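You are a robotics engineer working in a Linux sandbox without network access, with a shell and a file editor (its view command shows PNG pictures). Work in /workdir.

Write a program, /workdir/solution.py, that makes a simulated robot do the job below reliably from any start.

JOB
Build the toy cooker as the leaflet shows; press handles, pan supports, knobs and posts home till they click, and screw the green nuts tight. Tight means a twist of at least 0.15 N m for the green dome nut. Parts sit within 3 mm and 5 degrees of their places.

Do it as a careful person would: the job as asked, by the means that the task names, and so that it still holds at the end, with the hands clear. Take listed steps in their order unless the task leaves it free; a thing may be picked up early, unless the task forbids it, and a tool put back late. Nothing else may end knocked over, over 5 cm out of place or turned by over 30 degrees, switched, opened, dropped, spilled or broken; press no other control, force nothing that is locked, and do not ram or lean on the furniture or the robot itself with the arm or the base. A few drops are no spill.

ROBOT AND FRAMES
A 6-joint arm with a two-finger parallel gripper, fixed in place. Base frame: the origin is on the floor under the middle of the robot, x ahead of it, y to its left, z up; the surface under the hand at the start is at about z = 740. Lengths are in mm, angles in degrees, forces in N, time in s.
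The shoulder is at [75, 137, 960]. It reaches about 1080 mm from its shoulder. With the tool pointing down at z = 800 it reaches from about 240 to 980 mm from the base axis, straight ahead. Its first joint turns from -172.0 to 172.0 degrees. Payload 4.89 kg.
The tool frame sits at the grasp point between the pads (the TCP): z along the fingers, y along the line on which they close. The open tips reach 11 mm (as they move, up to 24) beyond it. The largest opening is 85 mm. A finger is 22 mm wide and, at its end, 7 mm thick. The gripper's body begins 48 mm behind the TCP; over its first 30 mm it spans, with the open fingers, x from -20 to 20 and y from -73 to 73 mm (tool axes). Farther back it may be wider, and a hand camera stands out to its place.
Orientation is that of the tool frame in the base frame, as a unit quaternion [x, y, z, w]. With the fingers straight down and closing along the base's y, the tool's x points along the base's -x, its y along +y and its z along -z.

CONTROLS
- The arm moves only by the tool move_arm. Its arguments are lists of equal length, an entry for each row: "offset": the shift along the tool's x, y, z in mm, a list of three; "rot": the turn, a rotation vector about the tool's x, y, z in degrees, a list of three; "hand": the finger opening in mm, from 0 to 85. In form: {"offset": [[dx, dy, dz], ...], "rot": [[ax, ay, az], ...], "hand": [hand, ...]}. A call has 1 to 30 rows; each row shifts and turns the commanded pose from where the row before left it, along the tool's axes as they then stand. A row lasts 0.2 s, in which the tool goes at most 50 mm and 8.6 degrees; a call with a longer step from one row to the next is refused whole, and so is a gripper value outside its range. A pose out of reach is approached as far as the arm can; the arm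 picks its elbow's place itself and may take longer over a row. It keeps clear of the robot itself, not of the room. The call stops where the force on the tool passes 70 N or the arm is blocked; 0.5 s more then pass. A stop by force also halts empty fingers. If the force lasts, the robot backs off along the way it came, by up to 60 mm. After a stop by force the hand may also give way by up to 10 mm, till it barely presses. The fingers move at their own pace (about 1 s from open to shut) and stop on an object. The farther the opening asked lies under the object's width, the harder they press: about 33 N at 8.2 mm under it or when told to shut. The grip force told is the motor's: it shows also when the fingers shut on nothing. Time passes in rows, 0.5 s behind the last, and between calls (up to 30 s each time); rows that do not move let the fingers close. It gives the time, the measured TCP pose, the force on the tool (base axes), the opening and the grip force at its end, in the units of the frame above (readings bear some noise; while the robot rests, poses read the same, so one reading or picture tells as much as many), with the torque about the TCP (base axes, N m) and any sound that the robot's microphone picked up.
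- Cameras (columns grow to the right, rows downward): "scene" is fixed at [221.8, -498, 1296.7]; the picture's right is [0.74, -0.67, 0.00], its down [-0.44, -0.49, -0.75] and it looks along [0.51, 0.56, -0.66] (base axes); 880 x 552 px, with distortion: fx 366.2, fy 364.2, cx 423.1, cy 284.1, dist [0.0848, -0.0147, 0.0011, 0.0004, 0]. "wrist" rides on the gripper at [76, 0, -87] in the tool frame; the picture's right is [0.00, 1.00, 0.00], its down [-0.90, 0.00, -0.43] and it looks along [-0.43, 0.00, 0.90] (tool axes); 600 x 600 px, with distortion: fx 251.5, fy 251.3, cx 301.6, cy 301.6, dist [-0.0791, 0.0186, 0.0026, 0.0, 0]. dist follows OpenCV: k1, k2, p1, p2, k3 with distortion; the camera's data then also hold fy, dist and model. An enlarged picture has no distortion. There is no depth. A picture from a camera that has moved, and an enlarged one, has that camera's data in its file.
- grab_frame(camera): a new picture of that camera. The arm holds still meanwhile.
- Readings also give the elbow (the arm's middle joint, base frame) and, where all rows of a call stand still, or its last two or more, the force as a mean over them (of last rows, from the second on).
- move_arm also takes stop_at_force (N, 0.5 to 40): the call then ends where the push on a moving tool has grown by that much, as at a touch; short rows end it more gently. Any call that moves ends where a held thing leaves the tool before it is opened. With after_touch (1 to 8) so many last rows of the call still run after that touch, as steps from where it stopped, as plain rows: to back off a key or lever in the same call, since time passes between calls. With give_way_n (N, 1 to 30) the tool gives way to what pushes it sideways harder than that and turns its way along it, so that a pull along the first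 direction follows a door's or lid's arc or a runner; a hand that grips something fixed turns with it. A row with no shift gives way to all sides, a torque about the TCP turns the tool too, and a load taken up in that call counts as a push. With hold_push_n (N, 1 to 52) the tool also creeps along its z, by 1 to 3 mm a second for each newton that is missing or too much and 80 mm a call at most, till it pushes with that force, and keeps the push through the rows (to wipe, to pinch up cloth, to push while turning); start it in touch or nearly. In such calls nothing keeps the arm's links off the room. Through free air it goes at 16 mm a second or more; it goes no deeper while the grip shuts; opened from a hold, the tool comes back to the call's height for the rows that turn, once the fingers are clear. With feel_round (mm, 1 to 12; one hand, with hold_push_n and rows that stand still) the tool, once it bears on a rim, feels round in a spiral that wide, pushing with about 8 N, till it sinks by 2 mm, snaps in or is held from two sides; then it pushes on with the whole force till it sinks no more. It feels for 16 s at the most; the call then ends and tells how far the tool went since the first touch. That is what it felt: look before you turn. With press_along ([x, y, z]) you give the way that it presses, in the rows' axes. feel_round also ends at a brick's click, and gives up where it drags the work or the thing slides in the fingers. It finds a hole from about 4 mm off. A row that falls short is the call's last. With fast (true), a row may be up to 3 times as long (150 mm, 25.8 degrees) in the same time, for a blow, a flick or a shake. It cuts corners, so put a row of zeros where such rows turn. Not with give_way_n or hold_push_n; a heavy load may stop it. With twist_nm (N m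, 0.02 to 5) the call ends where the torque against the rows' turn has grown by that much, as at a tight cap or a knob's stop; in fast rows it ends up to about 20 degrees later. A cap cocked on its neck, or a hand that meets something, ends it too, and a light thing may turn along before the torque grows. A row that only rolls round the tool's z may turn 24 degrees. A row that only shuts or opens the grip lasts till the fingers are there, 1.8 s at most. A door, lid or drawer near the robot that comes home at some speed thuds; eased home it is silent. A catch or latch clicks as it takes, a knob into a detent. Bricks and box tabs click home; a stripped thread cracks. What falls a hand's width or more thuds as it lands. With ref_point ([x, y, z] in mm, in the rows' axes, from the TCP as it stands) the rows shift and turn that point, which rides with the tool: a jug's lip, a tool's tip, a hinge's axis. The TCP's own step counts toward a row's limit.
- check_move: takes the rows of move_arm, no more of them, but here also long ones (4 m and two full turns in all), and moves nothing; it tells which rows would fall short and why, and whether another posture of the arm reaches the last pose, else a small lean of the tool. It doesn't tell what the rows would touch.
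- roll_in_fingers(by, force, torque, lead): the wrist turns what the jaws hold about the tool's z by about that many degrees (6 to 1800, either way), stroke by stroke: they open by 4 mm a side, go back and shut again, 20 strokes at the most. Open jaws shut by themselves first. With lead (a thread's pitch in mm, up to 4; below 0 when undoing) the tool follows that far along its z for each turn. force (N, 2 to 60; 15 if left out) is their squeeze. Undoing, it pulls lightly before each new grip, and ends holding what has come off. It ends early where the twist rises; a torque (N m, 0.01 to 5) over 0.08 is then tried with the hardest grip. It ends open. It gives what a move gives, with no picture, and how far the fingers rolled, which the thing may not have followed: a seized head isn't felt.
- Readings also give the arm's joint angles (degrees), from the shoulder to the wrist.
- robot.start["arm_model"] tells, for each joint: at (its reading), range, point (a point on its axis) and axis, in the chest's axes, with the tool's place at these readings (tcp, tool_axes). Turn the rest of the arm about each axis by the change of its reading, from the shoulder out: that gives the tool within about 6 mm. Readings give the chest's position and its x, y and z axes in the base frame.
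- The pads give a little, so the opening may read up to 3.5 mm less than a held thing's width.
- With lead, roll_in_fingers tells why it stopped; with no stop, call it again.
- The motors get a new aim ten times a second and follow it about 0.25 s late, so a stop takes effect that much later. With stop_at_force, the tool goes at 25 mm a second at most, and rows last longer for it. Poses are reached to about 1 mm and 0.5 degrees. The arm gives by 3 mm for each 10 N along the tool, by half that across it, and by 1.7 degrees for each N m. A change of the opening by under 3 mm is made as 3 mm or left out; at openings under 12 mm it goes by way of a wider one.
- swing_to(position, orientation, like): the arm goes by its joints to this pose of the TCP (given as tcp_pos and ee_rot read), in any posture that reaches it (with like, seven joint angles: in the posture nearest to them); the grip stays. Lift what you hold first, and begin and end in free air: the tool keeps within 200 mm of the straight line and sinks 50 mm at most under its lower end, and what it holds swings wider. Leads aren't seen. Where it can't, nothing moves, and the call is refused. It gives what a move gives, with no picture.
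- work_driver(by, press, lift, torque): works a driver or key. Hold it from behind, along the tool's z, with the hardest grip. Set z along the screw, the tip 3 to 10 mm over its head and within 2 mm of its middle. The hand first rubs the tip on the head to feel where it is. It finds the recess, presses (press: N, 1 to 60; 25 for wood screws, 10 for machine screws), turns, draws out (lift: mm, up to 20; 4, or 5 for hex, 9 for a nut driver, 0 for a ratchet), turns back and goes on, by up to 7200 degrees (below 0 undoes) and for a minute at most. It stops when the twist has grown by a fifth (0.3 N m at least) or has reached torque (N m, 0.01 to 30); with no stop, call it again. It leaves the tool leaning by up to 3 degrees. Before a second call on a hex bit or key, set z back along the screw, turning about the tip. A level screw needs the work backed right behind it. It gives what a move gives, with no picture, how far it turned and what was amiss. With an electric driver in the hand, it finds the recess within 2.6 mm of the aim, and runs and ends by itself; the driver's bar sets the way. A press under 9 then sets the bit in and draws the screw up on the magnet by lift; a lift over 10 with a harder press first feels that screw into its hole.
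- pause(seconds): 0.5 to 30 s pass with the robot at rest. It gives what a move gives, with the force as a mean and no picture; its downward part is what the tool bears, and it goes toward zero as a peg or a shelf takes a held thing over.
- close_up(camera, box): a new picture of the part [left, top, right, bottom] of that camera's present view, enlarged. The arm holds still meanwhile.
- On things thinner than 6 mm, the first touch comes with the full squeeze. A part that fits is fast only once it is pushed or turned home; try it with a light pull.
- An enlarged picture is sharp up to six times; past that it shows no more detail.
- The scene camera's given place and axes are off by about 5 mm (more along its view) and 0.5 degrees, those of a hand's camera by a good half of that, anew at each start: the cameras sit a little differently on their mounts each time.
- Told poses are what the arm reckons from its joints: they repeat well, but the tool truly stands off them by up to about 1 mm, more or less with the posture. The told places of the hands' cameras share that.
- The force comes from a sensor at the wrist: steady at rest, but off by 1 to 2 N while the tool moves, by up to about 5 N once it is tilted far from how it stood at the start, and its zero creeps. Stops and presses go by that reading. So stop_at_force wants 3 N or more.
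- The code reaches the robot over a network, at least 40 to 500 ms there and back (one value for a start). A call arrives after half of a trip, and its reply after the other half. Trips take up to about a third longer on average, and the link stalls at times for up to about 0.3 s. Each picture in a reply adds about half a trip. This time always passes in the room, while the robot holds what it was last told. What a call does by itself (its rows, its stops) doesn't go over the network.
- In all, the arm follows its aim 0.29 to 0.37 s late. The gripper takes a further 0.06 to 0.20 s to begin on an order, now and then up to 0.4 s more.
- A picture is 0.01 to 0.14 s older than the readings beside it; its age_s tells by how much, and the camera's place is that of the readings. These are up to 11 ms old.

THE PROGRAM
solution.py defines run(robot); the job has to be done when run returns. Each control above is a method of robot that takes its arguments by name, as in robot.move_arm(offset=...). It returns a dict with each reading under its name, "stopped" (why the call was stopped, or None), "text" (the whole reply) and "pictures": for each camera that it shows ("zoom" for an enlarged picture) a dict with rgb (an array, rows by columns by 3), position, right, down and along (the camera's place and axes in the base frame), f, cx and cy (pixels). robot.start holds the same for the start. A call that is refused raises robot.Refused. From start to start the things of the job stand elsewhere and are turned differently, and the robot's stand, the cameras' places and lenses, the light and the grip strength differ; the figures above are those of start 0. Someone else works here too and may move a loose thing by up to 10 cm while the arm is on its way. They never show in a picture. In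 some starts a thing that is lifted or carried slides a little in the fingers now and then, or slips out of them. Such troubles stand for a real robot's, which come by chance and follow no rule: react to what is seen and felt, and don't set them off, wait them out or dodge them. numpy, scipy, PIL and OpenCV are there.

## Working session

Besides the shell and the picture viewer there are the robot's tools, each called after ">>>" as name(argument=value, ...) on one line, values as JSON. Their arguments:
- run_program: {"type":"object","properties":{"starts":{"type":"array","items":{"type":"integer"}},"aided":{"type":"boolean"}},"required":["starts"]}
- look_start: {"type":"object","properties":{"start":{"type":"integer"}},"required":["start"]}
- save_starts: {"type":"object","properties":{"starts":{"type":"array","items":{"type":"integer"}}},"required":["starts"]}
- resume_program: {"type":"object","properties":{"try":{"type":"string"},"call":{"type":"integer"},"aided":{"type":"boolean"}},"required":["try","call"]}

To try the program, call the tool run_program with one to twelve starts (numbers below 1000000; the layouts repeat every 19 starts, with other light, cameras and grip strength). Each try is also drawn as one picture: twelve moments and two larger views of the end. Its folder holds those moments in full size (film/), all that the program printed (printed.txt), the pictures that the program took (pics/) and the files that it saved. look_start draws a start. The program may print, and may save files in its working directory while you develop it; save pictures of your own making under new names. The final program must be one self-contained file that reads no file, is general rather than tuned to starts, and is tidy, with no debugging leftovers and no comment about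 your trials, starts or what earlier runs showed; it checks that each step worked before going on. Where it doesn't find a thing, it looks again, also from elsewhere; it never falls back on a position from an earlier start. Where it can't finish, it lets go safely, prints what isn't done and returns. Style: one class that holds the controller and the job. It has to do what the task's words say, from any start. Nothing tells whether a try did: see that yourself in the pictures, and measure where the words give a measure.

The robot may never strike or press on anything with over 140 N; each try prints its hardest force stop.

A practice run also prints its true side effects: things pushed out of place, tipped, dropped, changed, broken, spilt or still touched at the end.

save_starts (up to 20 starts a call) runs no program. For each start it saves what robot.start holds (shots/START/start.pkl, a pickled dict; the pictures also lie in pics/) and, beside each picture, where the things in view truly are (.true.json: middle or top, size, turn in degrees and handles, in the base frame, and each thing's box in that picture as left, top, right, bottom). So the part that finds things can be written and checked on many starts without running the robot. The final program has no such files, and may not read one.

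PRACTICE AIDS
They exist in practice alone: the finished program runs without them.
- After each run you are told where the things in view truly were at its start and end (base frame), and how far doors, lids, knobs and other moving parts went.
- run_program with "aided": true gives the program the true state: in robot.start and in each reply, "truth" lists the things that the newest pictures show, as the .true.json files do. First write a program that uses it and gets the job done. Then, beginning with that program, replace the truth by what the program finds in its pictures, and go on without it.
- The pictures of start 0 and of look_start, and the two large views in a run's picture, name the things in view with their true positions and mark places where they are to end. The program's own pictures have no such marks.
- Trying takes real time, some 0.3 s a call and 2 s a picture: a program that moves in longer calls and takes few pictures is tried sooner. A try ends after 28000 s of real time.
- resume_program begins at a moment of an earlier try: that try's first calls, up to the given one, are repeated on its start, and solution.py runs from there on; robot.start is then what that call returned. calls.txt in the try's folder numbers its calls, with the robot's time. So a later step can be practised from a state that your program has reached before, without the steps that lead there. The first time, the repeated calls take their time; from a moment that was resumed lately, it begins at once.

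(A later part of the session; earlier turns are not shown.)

>>> run_program(starts=[123,124,125,126,127,128,129,130,131,132,133,134])

```text
start 123: the program ran to its end; ended at 1429 s after 510 calls; force stops 0; side effects: none; picture: runs/033_start123/film.png
truly, at the start (base frame, mm): toy cooker body middle [765.0, 50.0, 779.0], turned -90.0 degrees; toy sink middle [803.0, 316.0, 756.0], turned 39.0 degrees; toy spout middle [590.0, -206.0, 748.0], turned -114.0 degrees; toy hob ring middle [636.0, 454.0, 745.0], turned 179.0 degrees; toy hob ring middle [929.0, 169.0, 745.0], turned 72.0 degrees; tiled back panel middle [774.0, -151.0, 788.0], turned 6.0 degrees; blue top rail middle [596.0, 154.0, 745.0], turned 101.0 degrees; red tap handle middle [710.0, -305.0, 749.0], turned 178.0 degrees; blue tap handle middle [719.0, 254.0, 749.0], turned -9.0 degrees; toy pan support middle [788.0, -378.0, 746.0], turned 176.0 degrees; toy cooker knob middle [887.0, 443.0, 749.0], turned 169.0 degrees; grooved post middle [779.0, -201.0, 807.0], turned -84.0 degrees; green dome nut middle [662.0, -282.0, 752.0], turned -47.0 degrees; toy pan support middle [950.0, -333.0, 746.0], turned -155.0 degrees; toy cooker knob middle [710.0, 405.0, 749.0], turned -80.0 degrees; grooved post middle [690.0, -210.0, 807.0], turned -84.0 degrees
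truly, at the end (base frame, mm): toy cooker body middle [765.0, 50.0, 779.0], turned -90.0 degrees; toy sink middle [729.0, 135.0, 798.0], turned -90.0 degrees; toy spout middle [774.0, 135.0, 822.0], turned -90.0 degrees; toy hob ring middle [777.0, -58.0, 805.0], turned 90.0 degrees; toy hob ring middle [776.0, 17.0, 805.0], turned 58.0 degrees; tiled back panel middle [843.0, 51.0, 844.0], turned -90.0 degrees; blue top rail middle [842.0, 51.0, 895.0], turned 90.0 degrees; red tap handle middle [790.0, 178.0, 809.0], turned -106.0 degrees; blue tap handle middle [790.0, 92.0, 809.0], turned 35.0 degrees; toy pan support middle [777.0, -58.0, 817.0], turned 180.0 degrees; toy cooker knob middle [703.0, -58.0, 809.0], turned 139.0 degrees; grooved post middle [843.0, 182.0, 846.0], turned 90.0 degrees; green dome nut middle [843.0, -82.0, 913.0], turned -15.0 degrees; toy pan support middle [777.0, 17.0, 817.0], turned 180.0 degrees; toy cooker knob middle [703.0, 17.0, 809.0], turned -108.0 degrees; grooved post middle [843.0, -82.0, 846.0], turned -90.0 degrees
end at 1428.7 cpu 63

start 124: the program ran to its end; ended at 1551 s after 559 calls; force stops 0; side effects: none; picture: runs/033_start124/film.png
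truly, at the start (base frame, mm): toy cooker body middle [720.0, -106.0, 779.0], turned -98.0 degrees; toy sink middle [652.0, 211.0, 756.0], turned 156.0 degrees; toy spout middle [911.0, -63.0, 748.0], turned -85.0 degrees; toy hob ring middle [937.0, 196.0, 745.0], turned -32.0 degrees; toy hob ring middle [790.0, 228.0, 745.0], turned -82.0 degrees; tiled back panel middle [776.0, -318.0, 788.0], turned -2.0 degrees; blue top rail middle [724.0, 113.0, 745.0], turned 7.0 degrees; red tap handle middle [576.0, -419.0, 749.0], turned 155.0 degrees; blue tap handle middle [801.0, 306.0, 749.0], turned -11.0 degrees; toy pan support middle [749.0, -576.0, 746.0], turned 158.0 degrees; toy cooker knob middle [883.0, 302.0, 749.0], turned -37.0 degrees; grooved post middle [774.0, -368.0, 807.0], turned -92.0 degrees; green dome nut middle [580.0, -486.0, 752.0], turned -102.0 degrees; toy pan support middle [651.0, -532.0, 746.0], turned -83.0 degrees; toy cooker knob middle [1030.0, 298.0, 749.0], turned -136.0 degrees; grooved post middle [684.0, -365.0, 807.0], turned -92.0 degrees
truly, at the end (base frame, mm): toy cooker body middle [720.0, -106.0, 779.0], turned -98.0 degrees; toy sink middle [698.0, -17.0, 798.0], turned 82.0 degrees; toy spout middle [741.0, -23.0, 822.0], turned -98.0 degrees; toy hob ring middle [727.0, -141.0, 805.0], turned -55.0 degrees; toy hob ring middle [716.0, -214.0, 805.0], turned -150.0 degrees; tiled back panel middle [797.0, -117.0, 844.0], turned -98.0 degrees; blue top rail middle [797.0, -117.0, 895.0], turned -98.0 degrees; red tap handle middle [763.0, 17.0, 809.0], turned -124.0 degrees; blue tap handle middle [751.0, -68.0, 809.0], turned -108.0 degrees; toy pan support middle [716.0, -214.0, 817.0], turned 172.0 degrees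; toy cooker knob middle [643.0, -204.0, 809.0], turned -90.0 degrees; grooved post middle [816.0, 14.0, 846.0], turned -98.0 degrees; green dome nut middle [816.0, 14.0, 913.0], turned -77.0 degrees; toy pan support middle [727.0, -140.0, 817.0], turned -98.0 degrees; toy cooker knob middle [654.0, -130.0, 809.0], turned -158.0 degrees; grooved post middle [778.0, -247.0, 846.0], turned -98.0 degrees
Setback at the sink: the sink did not come between the fingers as meant
end at 1551.2 cpu 79

start 125: the program ran to its end; ended at 1654 s after 568 calls; force stops 0; side effects: none; picture: runs/033_start125/film.png
truly, at the start (base frame, mm): toy cooker body middle [715.0, -18.0, 779.0], turned -89.0 degrees; toy sink middle [709.0, 511.0, 756.0], turned -48.0 degrees; toy spout middle [685.0, -517.0, 748.0], turned 51.0 degrees; toy hob ring middle [556.0, 11.0, 745.0], turned -62.0 degrees; toy hob ring middle [682.0, 366.0, 745.0], turned -10.0 degrees; tiled back panel middle [663.0, -221.0, 788.0], turned -7.0 degrees; blue top rail middle [779.0, 216.0, 745.0], turned 10.0 degrees; red tap handle middle [766.0, -349.0, 749.0], turned -151.0 degrees; blue tap handle middle [554.0, 381.0, 749.0], turned -154.0 degrees; toy pan support middle [884.0, -138.0, 746.0], turned -1.0 degrees; toy cooker knob middle [791.0, 301.0, 749.0], turned 176.0 degrees; grooved post middle [657.0, -271.0, 807.0], turned -97.0 degrees; green dome nut middle [968.0, -324.0, 752.0], turned -84.0 degrees; toy pan support middle [884.0, -244.0, 746.0], turned -96.0 degrees; toy cooker knob middle [799.0, 406.0, 749.0], turned -40.0 degrees; grooved post middle [568.0, -259.0, 807.0], turned -97.0 degrees
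truly, at the end (base frame, mm): toy cooker body middle [712.0, -18.0, 779.0], turned -88.0 degrees; toy sink middle [675.0, 66.0, 798.0], turned -89.0 degrees; toy spout middle [720.0, 68.0, 822.0], turned -89.0 degrees; toy hob ring middle [725.0, -50.0, 805.0], turned -75.0 degrees; toy hob ring middle [727.0, -125.0, 805.0], turned -86.0 degrees; tiled back panel middle [789.0, -14.0, 844.0], turned -88.0 degrees; blue top rail middle [790.0, -15.0, 895.0], turned -89.0 degrees; red tap handle middle [733.0, 111.0, 809.0], turned -30.0 degrees; blue tap handle middle [736.0, 25.0, 809.0], turned 132.0 degrees; toy pan support middle [725.0, -50.0, 817.0], turned -88.0 degrees; toy cooker knob middle [651.0, -52.0, 809.0], turned 148.0 degrees; grooved post middle [786.0, 117.0, 846.0], turned -89.0 degrees; green dome nut middle [786.0, 117.0, 913.0], turned -63.0 degrees; toy pan support middle [727.0, -125.0, 817.0], turned -88.0 degrees; toy cooker knob middle [653.0, -127.0, 809.0], turned -82.0 degrees; grooved post middle [794.0, -147.0, 846.0], turned -88.0 degrees
Setback at the nut: the nut slipped out of the fingers
end at 1654.2 cpu 78

start 126: the program ran to its end; ended at 1521 s after 570 calls; force stops 0; side effects: none; picture: runs/033_start126/film.png
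truly, at the start (base frame, mm): toy cooker body middle [686.0, -45.0, 779.0], turned -85.0 degrees; toy sink middle [730.0, 252.0, 756.0], turned -96.0 degrees; toy spout middle [840.0, -302.0, 748.0], turned -70.0 degrees; toy hob ring middle [492.0, 304.0, 745.0], turned 154.0 degrees; toy hob ring middle [466.0, 65.0, 745.0], turned -23.0 degrees; tiled back panel middle [615.0, -260.0, 788.0], turned 0.0 degrees; blue top rail middle [600.0, 160.0, 745.0], turned 1.0 degrees; red tap handle middle [434.0, -333.0, 749.0], turned 60.0 degrees; blue tap handle middle [650.0, 454.0, 749.0], turned -152.0 degrees; toy pan support middle [657.0, -428.0, 746.0], turned -150.0 degrees; toy cooker knob middle [502.0, 221.0, 749.0], turned 178.0 degrees; grooved post middle [615.0, -310.0, 807.0], turned -90.0 degrees; green dome nut middle [469.0, -115.0, 752.0], turned -98.0 degrees; toy pan support middle [872.0, -459.0, 746.0], turned -27.0 degrees; toy cooker knob middle [542.0, -123.0, 749.0], turned 95.0 degrees; grooved post middle [525.0, -310.0, 807.0], turned -90.0 degrees
truly, at the end (base frame, mm): toy cooker body middle [685.0, -44.0, 779.0], turned -84.0 degrees; toy sink middle [643.0, 37.0, 798.0], turned 96.0 degrees; toy spout middle [687.0, 42.0, 822.0], turned -84.0 degrees; toy hob ring middle [701.0, -76.0, 805.0], turned 100.0 degrees; toy hob ring middle [708.0, -151.0, 805.0], turned -49.0 degrees; tiled back panel middle [763.0, -36.0, 844.0], turned -84.0 degrees; blue top rail middle [763.0, -36.0, 895.0], turned -85.0 degrees; red tap handle middle [698.0, 85.0, 809.0], turned 140.0 degrees; blue tap handle middle [706.0, 0.0, 809.0], turned 138.0 degrees; toy pan support middle [701.0, -76.0, 817.0], turned -175.0 degrees; toy cooker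 knob middle [627.0, -83.0, 809.0], turned 156.0 degrees; grooved post middle [750.0, 95.0, 846.0], turned -85.0 degrees; green dome nut middle [776.0, -168.0, 913.0], turned -115.0 degrees; toy pan support middle [708.0, -151.0, 817.0], turned 5.0 degrees; toy cooker knob middle [634.0, -158.0, 809.0], turned 71.0 degrees; grooved post middle [776.0, -168.0, 846.0], turned -84.0 degrees
Setback at the knob: the knob slipped out of the fingers
end at 1521.2 cpu 79

start 127: the program ran to its end; ended at 1698 s after 606 calls; force stops 0; side effects: none; picture: runs/033_start127/film.png
truly, at the start (base frame, mm): toy cooker body middle [559.0, -157.0, 779.0], turned 152.0 degrees; toy sink middle [670.0, 308.0, 756.0], turned -81.0 degrees; toy spout middle [740.0, -582.0, 748.0], turned 76.0 degrees; toy hob ring middle [707.0, 163.0, 745.0], turned 77.0 degrees; toy hob ring middle [886.0, 243.0, 745.0], turned 60.0 degrees; tiled back panel middle [604.0, -365.0, 788.0], turned 0.0 degrees; blue top rail middle [607.0, 71.0, 745.0], turned 1.0 degrees; red tap handle middle [568.0, -663.0, 749.0], turned 51.0 degrees; blue tap handle middle [588.0, 241.0, 749.0], turned 107.0 degrees; toy pan support middle [563.0, -545.0, 746.0], turned 47.0 degrees; toy cooker knob middle [638.0, 214.0, 749.0], turned 73.0 degrees; grooved post middle [604.0, -415.0, 807.0], turned -90.0 degrees; green dome nut middle [663.0, -489.0, 752.0], turned 47.0 degrees; toy pan support middle [852.0, -472.0, 746.0], turned -4.0 degrees; toy cooker knob middle [434.0, 223.0, 749.0], turned -63.0 degrees; grooved post middle [514.0, -415.0, 807.0], turned -90.0 degrees
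truly, at the end (base frame, mm): toy cooker body middle [559.0, -157.0, 779.0], turned 152.0 degrees; toy sink middle [650.0, -167.0, 798.0], turned 152.0 degrees; toy spout middle [629.0, -206.0, 822.0], turned 152.0 degrees; toy hob ring middle [524.0, -153.0, 805.0], turned 51.0 degrees; toy hob ring middle [457.0, -118.0, 805.0], turned 17.0 degrees; tiled back panel middle [522.0, -227.0, 844.0], turned -28.0 degrees; blue top rail middle [522.0, -227.0, 895.0], turned -28.0 degrees; red tap handle middle [660.0, -239.0, 809.0], turned 38.0 degrees; blue tap handle middle [584.0, -199.0, 809.0], turned 124.0 degrees; toy pan support middle [458.0, -118.0, 817.0], turned -28.0 degrees; toy cooker knob middle [492.0, -52.0, 809.0], turned 74.0 degrees; grooved post middle [639.0, -288.0, 846.0], turned -28.0 degrees; green dome nut middle [639.0, -288.0, 913.0], turned 52.0 degrees; toy pan support middle [524.0, -153.0, 817.0], turned -28.0 degrees; toy cooker knob middle [559.0, -87.0, 809.0], turned -60.0 degrees; grooved post middle [406.0, -165.0, 846.0], turned -27.0 degrees
Setback at the sink: the sink slipped out of the fingers
Setback at the sink: the sink did not come between the fingers as meant
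Setback at the sink: the sink slipped out of the fingers
end at 1698.1 cpu 99

start 128: the program ran to its end; ended at 1472 s after 527 calls; force stops 0; side effects: none; picture: runs/033_start128/film.png
truly, at the start (base frame, mm): toy cooker body middle [730.0, 60.0, 779.0], turned -87.0 degrees; toy sink middle [754.0, 354.0, 756.0], turned -4.0 degrees; toy spout middle [946.0, -306.0, 748.0], turned 78.0 degrees; toy hob ring middle [576.0, 540.0, 745.0], turned 173.0 degrees; toy hob ring middle [595.0, 345.0, 745.0], turned 35.0 degrees; tiled back panel middle [687.0, -147.0, 788.0], turned -5.0 degrees; blue top rail middle [688.0, 270.0, 745.0], turned 1.0 degrees; red tap handle middle [627.0, -267.0, 749.0], turned 44.0 degrees; blue tap handle middle [850.0, 378.0, 749.0], turned -169.0 degrees; toy pan support middle [699.0, -393.0, 746.0], turned -100.0 degrees; toy cooker knob middle [496.0, 249.0, 749.0], turned -109.0 degrees; grooved post middle [682.0, -197.0, 807.0], turned -95.0 degrees; green dome nut middle [708.0, -295.0, 752.0], turned -19.0 degrees; toy pan support middle [479.0, -176.0, 746.0], turned -156.0 degrees; toy cooker knob middle [496.0, 347.0, 749.0], turned -91.0 degrees; grooved post middle [592.0, -189.0, 807.0], turned -95.0 degrees
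truly, at the end (base frame, mm): toy cooker body middle [730.0, 60.0, 779.0], turned -87.0 degrees; toy sink middle [690.0, 142.0, 798.0], turned -87.0 degrees; toy spout middle [736.0, 145.0, 822.0], turned -87.0 degrees; toy hob ring middle [747.0, -47.0, 805.0], turned 86.0 degrees; toy hob ring middle [744.0, 27.0, 805.0], turned -37.0 degrees; tiled back panel middle [808.0, 64.0, 844.0], turned -87.0 degrees; blue top rail middle [808.0, 64.0, 895.0], turned -87.0 degrees; red tap handle middle [749.0, 189.0, 809.0], turned 122.0 degrees; blue tap handle middle [753.0, 103.0, 809.0], turned 134.0 degrees; toy pan support middle [747.0, -48.0, 817.0], turned -87.0 degrees; toy cooker knob middle [673.0, -51.0, 809.0], turned -134.0 degrees; grooved post middle [801.0, 195.0, 846.0], turned 93.0 degrees; green dome nut middle [814.0, -68.0, 913.0], turned -15.0 degrees; toy pan support middle [744.0, 27.0, 817.0], turned -177.0 degrees; toy cooker knob middle [670.0, 23.0, 809.0], turned -43.0 degrees; grooved post middle [814.0, -68.0, 846.0], turned -88.0 degrees
Setback at the knob: the knob slipped out of the fingers
end at 1471.9 cpu 76

start 129: the program ran to its end; ended at 1740 s after 564 calls; force stops 0; side effects: none; picture: runs/033_start129/film.png
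truly, at the start (base frame, mm): toy cooker body middle [609.0, -150.0, 779.0], turned -107.0 degrees; toy sink middle [729.0, 180.0, 756.0], turned -52.0 degrees; toy spout middle [540.0, -578.0, 748.0], turned -154.0 degrees; toy hob ring middle [601.0, 249.0, 745.0], turned 8.0 degrees; toy hob ring middle [798.0, -36.0, 745.0], turned 170.0 degrees; tiled back panel middle [670.0, -401.0, 788.0], turned -1.0 degrees; blue top rail middle [619.0, 85.0, 745.0], turned 2.0 degrees; red tap handle middle [494.0, -385.0, 749.0], turned 113.0 degrees; blue tap handle middle [821.0, 235.0, 749.0], turned 102.0 degrees; toy pan support middle [848.0, -672.0, 746.0], turned 9.0 degrees; toy cooker knob middle [936.0, 156.0, 749.0], turned 5.0 degrees; grooved post middle [669.0, -451.0, 807.0], turned -91.0 degrees; green dome nut middle [713.0, -645.0, 752.0], turned -104.0 degrees; toy pan support middle [885.0, -529.0, 746.0], turned 1.0 degrees; toy cooker knob middle [815.0, 166.0, 749.0], turned 110.0 degrees; grooved post middle [579.0, -449.0, 807.0], turned -91.0 degrees
truly, at the end (base frame, mm): toy cooker body middle [609.0, -150.0, 779.0], turned -107.0 degrees; toy sink middle [599.0, -58.0, 798.0], turned -107.0 degrees; toy spout middle [642.0, -72.0, 822.0], turned -107.0 degrees; toy hob ring middle [588.0, -257.0, 805.0], turned -70.0 degrees; toy hob ring middle [610.0, -185.0, 805.0], turned 155.0 degrees; tiled back panel middle [683.0, -171.0, 844.0], turned -107.0 degrees; blue top rail middle [683.0, -172.0, 895.0], turned -107.0 degrees; red tap handle middle [670.0, -35.0, 809.0], turned 155.0 degrees; blue tap handle middle [645.0, -117.0, 809.0], turned 42.0 degrees; toy pan support middle [610.0, -185.0, 817.0], turned -17.0 degrees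; toy cooker knob middle [540.0, -163.0, 809.0], turned -27.0 degrees; grooved post middle [722.0, -46.0, 846.0], turned 72.0 degrees; green dome nut middle [722.0, -46.0, 913.0], turned -82.0 degrees; toy pan support middle [589.0, -257.0, 817.0], turned -17.0 degrees; toy cooker knob middle [518.0, -235.0, 809.0], turned 59.0 degrees; grooved post middle [645.0, -299.0, 846.0], turned -107.0 degrees
Setback at the sink: the sink is in the fingers' way
end at 1740.0 cpu 80

start 130: the program ran to its end; ended at 1568 s after 510 calls; force stops 0; side effects: none; picture: runs/033_start130/film.png
truly, at the start (base frame, mm): toy cooker body middle [753.0, 16.0, 779.0], turned 12.0 degrees; toy sink middle [887.0, 336.0, 756.0], turned -113.0 degrees; toy spout middle [1058.0, -238.0, 748.0], turned -117.0 degrees; toy hob ring middle [621.0, 446.0, 745.0], turned -161.0 degrees; toy hob ring middle [716.0, 294.0, 745.0], turned 6.0 degrees; tiled back panel middle [813.0, -184.0, 788.0], turned -5.0 degrees; blue top rail middle [712.0, 209.0, 745.0], turned -173.0 degrees; red tap handle middle [887.0, -335.0, 749.0], turned 37.0 degrees; blue tap handle middle [940.0, 427.0, 749.0], turned 37.0 degrees; toy pan support middle [815.0, -352.0, 746.0], turned 92.0 degrees; toy cooker knob middle [571.0, 348.0, 749.0], turned -80.0 degrees; grooved post middle [809.0, -234.0, 807.0], turned -95.0 degrees; green dome nut middle [847.0, -541.0, 752.0], turned -119.0 degrees; toy pan support middle [689.0, -362.0, 746.0], turned 176.0 degrees; toy cooker knob middle [625.0, 324.0, 749.0], turned 129.0 degrees; grooved post middle [719.0, -227.0, 807.0], turned -95.0 degrees
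truly, at the end (base frame, mm): toy cooker body middle [752.0, 16.0, 779.0], turned 12.0 degrees; toy sink middle [677.0, -36.0, 798.0], turned -168.0 degrees; toy spout middle [667.0, 8.0, 822.0], turned 11.0 degrees; toy hob ring middle [782.0, 34.0, 805.0], turned 165.0 degrees; toy hob ring middle [855.0, 49.0, 805.0], turned -42.0 degrees; tiled back panel middle [736.0, 92.0, 844.0], turned 12.0 degrees; blue top rail middle [735.0, 91.0, 895.0], turned -168.0 degrees; red tap handle middle [622.0, 14.0, 809.0], turned 20.0 degrees; blue tap handle middle [706.0, 32.0, 809.0], turned 82.0 degrees; toy pan support middle [856.0, 50.0, 817.0], turned 102.0 degrees; toy cooker knob middle [871.0, -22.0, 809.0], turned -127.0 degrees; grooved post middle [607.0, 65.0, 846.0], turned 12.0 degrees; green dome nut middle [865.0, 119.0, 913.0], turned -105.0 degrees; toy pan support middle [782.0, 34.0, 817.0], turned -168.0 degrees; toy cooker knob middle [797.0, -38.0, 809.0], turned 96.0 degrees; grooved post middle [865.0, 119.0, 846.0], turned 12.0 degrees
end at 1568.2 cpu 63

start 131: the program ran to its end; ended at 1327 s after 469 calls; force stops 0; side effects: none; picture: runs/033_start131/film.png
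truly, at the start (base frame, mm): toy cooker body middle [715.0, -100.0, 779.0], turned -90.0 degrees; toy sink middle [911.0, 166.0, 756.0], turned 15.0 degrees; toy spout middle [554.0, -177.0, 748.0], turned -144.0 degrees; toy hob ring middle [848.0, 372.0, 745.0], turned -63.0 degrees; toy hob ring middle [620.0, 234.0, 745.0], turned 9.0 degrees; tiled back panel middle [716.0, -329.0, 788.0], turned -3.0 degrees; blue top rail middle [686.0, 113.0, 745.0], turned -8.0 degrees; red tap handle middle [825.0, -458.0, 749.0], turned 15.0 degrees; blue tap handle middle [832.0, 210.0, 749.0], turned 17.0 degrees; toy pan support middle [862.0, -206.0, 746.0], turned 61.0 degrees; toy cooker knob middle [869.0, 40.0, 749.0], turned 117.0 degrees; grooved post middle [714.0, -379.0, 807.0], turned -93.0 degrees; green dome nut middle [742.0, -467.0, 752.0], turned 148.0 degrees; toy pan support middle [613.0, -467.0, 746.0], turned -12.0 degrees; toy cooker knob middle [663.0, 336.0, 749.0], turned -12.0 degrees; grooved post middle [624.0, -375.0, 807.0], turned -93.0 degrees
truly, at the end (base frame, mm): toy cooker body middle [714.0, -100.0, 779.0], turned -90.0 degrees; toy sink middle [679.0, -15.0, 798.0], turned -90.0 degrees; toy spout middle [724.0, -15.0, 822.0], turned -90.0 degrees; toy hob ring middle [727.0, -208.0, 805.0], turned -139.0 degrees; toy hob ring middle [726.0, -133.0, 805.0], turned -39.0 degrees; tiled back panel middle [792.0, -99.0, 844.0], turned -90.0 degrees; blue top rail middle [792.0, -100.0, 895.0], turned -90.0 degrees; red tap handle middle [739.0, 28.0, 809.0], turned 119.0 degrees; blue tap handle middle [739.0, -58.0, 809.0], turned -29.0 degrees; toy pan support middle [726.0, -208.0, 817.0], turned 0.0 degrees; toy cooker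 knob middle [652.0, -208.0, 809.0], turned 87.0 degrees; grooved post middle [792.0, 32.0, 846.0], turned -90.0 degrees; green dome nut middle [792.0, 32.0, 913.0], turned 163.0 degrees; toy pan support middle [726.0, -133.0, 817.0], turned 0.0 degrees; toy cooker knob middle [652.0, -133.0, 809.0], turned -58.0 degrees; grooved post middle [792.0, -232.0, 846.0], turned -90.0 degrees
end at 1326.6 cpu 58

start 132: the program ran to its end; ended at 2101 s after 728 calls; force stops 0; side effects: none; picture: runs/033_start132/film.png
truly, at the start (base frame, mm): toy cooker body middle [666.0, -103.0, 779.0], turned -91.0 degrees; toy sink middle [794.0, 216.0, 756.0], turned 174.0 degrees; toy spout middle [908.0, -523.0, 748.0], turned 168.0 degrees; toy hob ring middle [568.0, 226.0, 745.0], turned -102.0 degrees; toy hob ring middle [991.0, 162.0, 745.0], turned 162.0 degrees; tiled back panel middle [714.0, -304.0, 788.0], turned 0.0 degrees; blue top rail middle [694.0, 110.0, 745.0], turned -7.0 degrees; red tap handle middle [869.0, -118.0, 749.0], turned -137.0 degrees; blue tap handle middle [914.0, 281.0, 749.0], turned 32.0 degrees; toy pan support middle [804.0, -472.0, 746.0], turned 84.0 degrees; toy cooker knob middle [706.0, 209.0, 749.0], turned 131.0 degrees; grooved post middle [714.0, -354.0, 807.0], turned -90.0 degrees; green dome nut middle [756.0, -656.0, 752.0], turned 56.0 degrees; toy pan support middle [624.0, -514.0, 746.0], turned -180.0 degrees; toy cooker knob middle [699.0, 279.0, 749.0], turned -97.0 degrees; grooved post middle [624.0, -354.0, 807.0], turned -90.0 degrees
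truly, at the end (base frame, mm): toy cooker body middle [666.0, -103.0, 779.0], turned -90.0 degrees; toy sink middle [631.0, -17.0, 798.0], turned 90.0 degrees; toy spout middle [675.0, -18.0, 822.0], turned -89.0 degrees; toy hob ring middle [677.0, -210.0, 805.0], turned -164.0 degrees; toy hob ring middle [678.0, -135.0, 805.0], turned 133.0 degrees; tiled back panel middle [743.0, -103.0, 844.0], turned -90.0 degrees; blue top rail middle [743.0, -102.0, 895.0], turned -91.0 degrees; red tap handle middle [691.0, 25.0, 809.0], turned -78.0 degrees; blue tap handle middle [691.0, -61.0, 809.0], turned -29.0 degrees; toy pan support middle [677.0, -136.0, 817.0], turned 0.0 degrees; toy cooker knob middle [603.0, -135.0, 809.0], turned 132.0 degrees; grooved post middle [744.0, 29.0, 846.0], turned -91.0 degrees; green dome nut middle [744.0, 29.0, 913.0], turned 75.0 degrees; toy pan support middle [677.0, -211.0, 817.0], turned 180.0 degrees; toy cooker knob middle [603.0, -210.0, 809.0], turned -143.0 degrees; grooved post middle [743.0, -235.0, 846.0], turned -90.0 degrees
Setback at the support: the support is not where it was
Setback at the panel: the panel does not sit as it should
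Setback at the rail: the rail slipped out of the fingers
end at 2100.7 cpu 156

start 133: the program ran to its end; ended at 1528 s after 537 calls; force stops 0; side effects: none; picture: runs/033_start133/film.png
truly, at the start (base frame, mm): toy cooker body middle [676.0, -76.0, 779.0], turned -170.0 degrees; toy sink middle [742.0, 265.0, 756.0], turned -180.0 degrees; toy spout middle [518.0, -406.0, 748.0], turned -18.0 degrees; toy hob ring middle [527.0, 236.0, 745.0], turned -129.0 degrees; toy hob ring middle [874.0, 402.0, 745.0], turned 128.0 degrees; tiled back panel middle [604.0, -284.0, 788.0], turned -8.0 degrees; blue top rail middle [713.0, 104.0, 745.0], turned 8.0 degrees; red tap handle middle [583.0, -537.0, 749.0], turned 152.0 degrees; blue tap handle middle [704.0, 177.0, 749.0], turned 171.0 degrees; toy pan support middle [674.0, -479.0, 746.0], turned -21.0 degrees; toy cooker knob middle [826.0, 325.0, 749.0], turned 18.0 degrees; grooved post middle [597.0, -334.0, 807.0], turned -98.0 degrees; green dome nut middle [608.0, -425.0, 752.0], turned -90.0 degrees; toy pan support middle [771.0, -544.0, 746.0], turned -129.0 degrees; toy cooker knob middle [528.0, 320.0, 749.0], turned -115.0 degrees; grooved post middle [508.0, -321.0, 807.0], turned -98.0 degrees
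truly, at the end (base frame, mm): toy cooker body middle [676.0, -76.0, 779.0], turned -170.0 degrees; toy sink middle [754.0, -28.0, 798.0], turned -170.0 degrees; toy spout middle [761.0, -71.0, 822.0], turned -170.0 degrees; toy hob ring middle [645.0, -94.0, 805.0], turned -148.0 degrees; toy hob ring middle [571.0, -107.0, 805.0], turned 94.0 degrees; tiled back panel middle [689.0, -154.0, 844.0], turned 10.0 degrees; blue top rail middle [690.0, -153.0, 895.0], turned 10.0 degrees; red tap handle middle [806.0, -79.0, 809.0], turned 178.0 degrees; blue tap handle middle [722.0, -94.0, 809.0], turned 46.0 degrees; toy pan support middle [646.0, -94.0, 817.0], turned 10.0 degrees; toy cooker knob middle [559.0, -34.0, 809.0], turned -31.0 degrees; grooved post middle [820.0, -130.0, 846.0], turned 10.0 degrees; green dome nut middle [560.0, -176.0, 913.0], turned -93.0 degrees; toy pan support middle [572.0, -107.0, 817.0], turned -80.0 degrees; toy cooker knob middle [633.0, -21.0, 809.0], turned -168.0 degrees; grooved post middle [560.0, -176.0, 846.0], turned 10.0 degrees
Setback at the rail: the rail slipped out of the fingers
end at 1528.3 cpu 68

start 134: the program ran to its end; ended at 1345 s after 512 calls; force stops 0; side effects: none; picture: runs/033_start134/film.png
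truly, at the start (base frame, mm): toy cooker body middle [660.0, 30.0, 779.0], turned 61.0 degrees; toy sink middle [743.0, 262.0, 756.0], turned -175.0 degrees; toy spout middle [767.0, -523.0, 748.0], turned 130.0 degrees; toy hob ring middle [876.0, 168.0, 745.0], turned 151.0 degrees; toy hob ring middle [701.0, 362.0, 745.0], turned 87.0 degrees; tiled back panel middle [748.0, -199.0, 788.0], turned -4.0 degrees; blue top rail middle [812.0, 503.0, 745.0], turned -10.0 degrees; red tap handle middle [553.0, -448.0, 749.0], turned 136.0 degrees; blue tap handle middle [860.0, 405.0, 749.0], turned 99.0 degrees; toy pan support middle [925.0, -340.0, 746.0], turned 49.0 degrees; toy cooker knob middle [933.0, 287.0, 749.0], turned -51.0 degrees; grooved post middle [745.0, -249.0, 807.0], turned -94.0 degrees; green dome nut middle [804.0, -452.0, 752.0], turned -175.0 degrees; toy pan support middle [665.0, -348.0, 746.0], turned 156.0 degrees; toy cooker knob middle [549.0, 374.0, 749.0], turned 73.0 degrees; grooved post middle [655.0, -242.0, 807.0], turned -94.0 degrees
truly, at the end (base frame, mm): toy cooker body middle [658.0, 32.0, 779.0], turned 60.0 degrees; toy sink middle [645.0, -60.0, 798.0], turned -120.0 degrees; toy spout middle [597.0, -26.0, 824.0], turned 57.0 degrees; toy hob ring middle [700.0, 131.0, 805.0], turned -180.0 degrees; toy hob ring middle [663.0, 66.0, 805.0], turned 74.0 degrees; tiled back panel middle [590.0, 70.0, 844.0], turned 60.0 degrees; blue top rail middle [590.0, 69.0, 895.0], turned 60.0 degrees; red tap handle middle [573.0, -67.0, 809.0], turned -149.0 degrees; blue tap handle middle [615.0, 8.0, 809.0], turned 10.0 degrees; toy pan support middle [701.0, 131.0, 817.0], turned 60.0 degrees; toy cooker knob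 middle [728.0, 30.0, 809.0], turned -83.0 degrees; grooved post middle [525.0, -45.0, 846.0], turned 61.0 degrees; green dome nut middle [525.0, -45.0, 913.0], turned 178.0 degrees; toy pan support middle [664.0, 66.0, 817.0], turned 150.0 degrees; toy cooker knob middle [765.0, 95.0, 809.0], turned 44.0 degrees; grooved post middle [655.0, 185.0, 846.0], turned 60.0 degrees
end at 1345.4 cpu 63
```

```bash
cd /workdir && grep -n "spout\|=====" runs/033_start134/log.txt | cut -c1-200 | head -60; echo; grep -h "sits spout\|sits sink" runs/033_start1*/log.txt | cut -c1-120
```

```text
1:[0 0] ===== 0 sink
16:[26 50] spout [0.68, 0.58, 0.56] [([742.0, -511.0], 126, 1.47), ([1158.0, 572.0], 144, 0.58), ([1109.0, 625.0], 126, 0.56)]
32:[47 104] ===== 1 spout
33:[50 115] look spout [-2.04 -0.68 -0.    0.   -0.   -0.48] share 0.66 83 255
34:[54 123] grip spout lean 0 skew 0 off [-0.15 -0.    0.54] width 19.6 force 27.1 [0.0, 0.0, 0.7]
35:[58 130] load spout [ 0.   0.4 -0.7 -0.8  0.6  0.3] 0.74 94 160
36:[58 130] load spout [ 0.1  0.4 -0.8 -0.6  0.8  0.3] 0.75 92 160
37:[58 130] load spout [ 0.6  0.4 -1.7 -0.3  1.5  0.2] 0.75 96 160
38:[58 130] load spout [-0.7  0.5  0.5 -2.4 -1.2  0.3] 0.74 91 161
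40:[64 143] look spout [-0.19  0.42 -0.   -0.   -0.   -0.78] share 0.71 123 249
41:[68 151] grip spout lean 45 skew 0.0 off [-0.29 -0.   -0.43] width 18.9 force 26.6 [0.4, -1.1, 1.2]
42:[72 161] load spout [ 0.   0.2 -0.6 -0.8  0.3  0.2] 0.88 157 169
43:[72 161] load spout [ 0.5  0.3 -0.7 -0.8  1.9  0.7] 0.89 159 171
44:[72 161] load spout [ 3.2 -0.1 -1.2 -1.5  0.   0.7] 0.75 85 163
45:[72 161] load spout [-2.   0.2 -0.7 -0.9 10.3  1. ] 0.75 95 167
50:[79 172] sits spout [0.5  0.33 1.06] share 0.94 311 335
51:[79 172] ===== 2 red handle
65:[105 228] ===== 3 blue handle
78:[129 280] ===== 4 ring
90:[147 320] ===== 5 ring
102:[164 355] ===== 6 support
115:[188 406] ===== 7 support
136:[229 490] ===== 8 knob
156:[269 565] ===== 9 knob
170:[296 619] ===== 10 post
183:[320 667] ===== 11 post
196:[345 718] ===== 12 panel
212:[381 794] ===== 13 rail
228:[415 855] ===== 14 nut
246:[450 1066] ===== 15 nut
264:[489 1295] ===== 16
265:[489 1295] ===== 14 sink
267:[501 1321] ===== 15 spout
268:[511 1342] sits spout [ 0.45 -0.39  0.59] share 0.34 -178 638
269:[511 1342] ===== 16

[44 103] sits sink [0.41 3.27 0.39] share 0.83 587 749
[66 164] sits spout [0.36 0.69 0.5 ] share 0.85 279 333
[499 1400] sits sink [1.25 1.02 1.02] share 0.81 1409 2013
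[509 1424] sits spout [0.52 0.64 1.74] share 0.76 347 551
[78 202] sits sink [ 0.9  -0.46  0.44] share 0.97 749 771
[114 290] sits spout [0.48 0.37 0.4 ] share 0.96 317 335
[549 1524] sits sink [0.47 1.14 0.32] share 0.93 1828 2076
[558 1546] sits spout [0.41 0.12 0.7 ] share 0.81 401 565
[53 138] sits sink [ 0.27 -0.34  0.81] share 0.91 670 760
[113 291] sits spout [0.87 1.24 3.39] share 0.64 112 274
[159 401] sits sink [0.97 0.68 0.67] share 0.79 1331 2021
[170 424] sits spout [0.27 0.22 0.79] share 0.81 409 605
[555 1611] sits sink [1.5  0.88 0.51] share 0.85 1655 2023
[567 1647] sits spout [1.09 0.38 0.83] share 0.77 346 564
[45 105] sits sink [1.61 1.84 2.31] share 0.87 553 753
[103 233] sits spout [1.76 1.08 0.74] share 0.91 230 274
[560 1495] sits sink [0.87 0.94 0.26] share 0.80 1445 2079
[569 1514] sits spout [0.45 0.83 0.68] share 0.84 408 574
[150 393] sits sink [1.01 1.28 3.33] share 0.81 485 749
[185 479] sits spout [0.22 0.65 0.12] share 0.90 243 289
[596 1674] sits sink [1.29 1.32 0.4 ] share 0.90 1600 2092
[605 1694] sits spout [0.12 0.77 0.17] share 0.90 521 587
[44 107] sits sink [0.62 2.86 0.38] share 0.90 631 755
[79 183] sits spout [0.51 0.73 0.33] share 0.85 256 332
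[517 1446] sits sink [1.   1.11 1.88] share 0.75 1223 2019
[526 1467] sits spout [0.22 0.75 0.61] share 0.83 391 553
[78 224] sits sink [1.01 1.66 1.78] share 0.87 648 766
[124 341] sits spout [0.27 0.51 0.56] share 0.90 304 332
[552 1700] sits sink [1.15 0.86 0.76] share 0.81 1496 2112
[563 1733] sits spout [1.02 0.64 0.49] share 0.62 308 598
[46 124] sits sink [1.05 1.08 2.27] share 0.57 468 756
[90 233] sits spout [0.41 0.65 1.11] share 0.96 316 334
[499 1539] sits sink [1.22 0.97 0.47] share 0.81 1550 2024
[509 1564] sits spout [0.07 0.17 0.32] share 0.93 456 518
[46 109] sits sink [1.56 1.62 2.19] share 0.89 557 747
[68 171] sits spout [0.13 0.72 0.19] share 0.93 296 328
[459 1300] sits sink [0.83 0.92 1.42] share 0.82 1437 2011
[468 1320] sits spout [0.52 0.21 0.35] share 0.89 461 569
[52 129] sits sink [1.48 1.68 2.44] share 0.88 541 749
[106 286] sits spout [1.77 0.76 1.33] share 0.94 229 251
[718 2071] sits sink [1.17 1.63 2.41] share 0.73 961 2001
[727 2094] sits spout [0.72 1.11 1.1 ] share 0.75 315 565
[52 118] sits sink [1.41 1.16 2.39] share 0.74 485 745
[73 174] sits spout [0.76 0.84 1.39] share 0.90 289 331
[523 1478] sits sink [1.6  1.02 0.53] share 0.89 1751 2065
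[536 1524] sits spout [0.69 0.86 0.19] share 0.72 281 567
[47 104] sits sink [0.03 0.42 0.79] share 0.90 654 774
[79 172] sits spout [0.5  0.33 1.06] share 0.94 311 335
[501 1321] sits sink [0.26 1.1  0.28] share 0.91 1711 1977
[511 1342] sits spout [ 0.45 -0.39  0.59] share 0.34 -178 638
```

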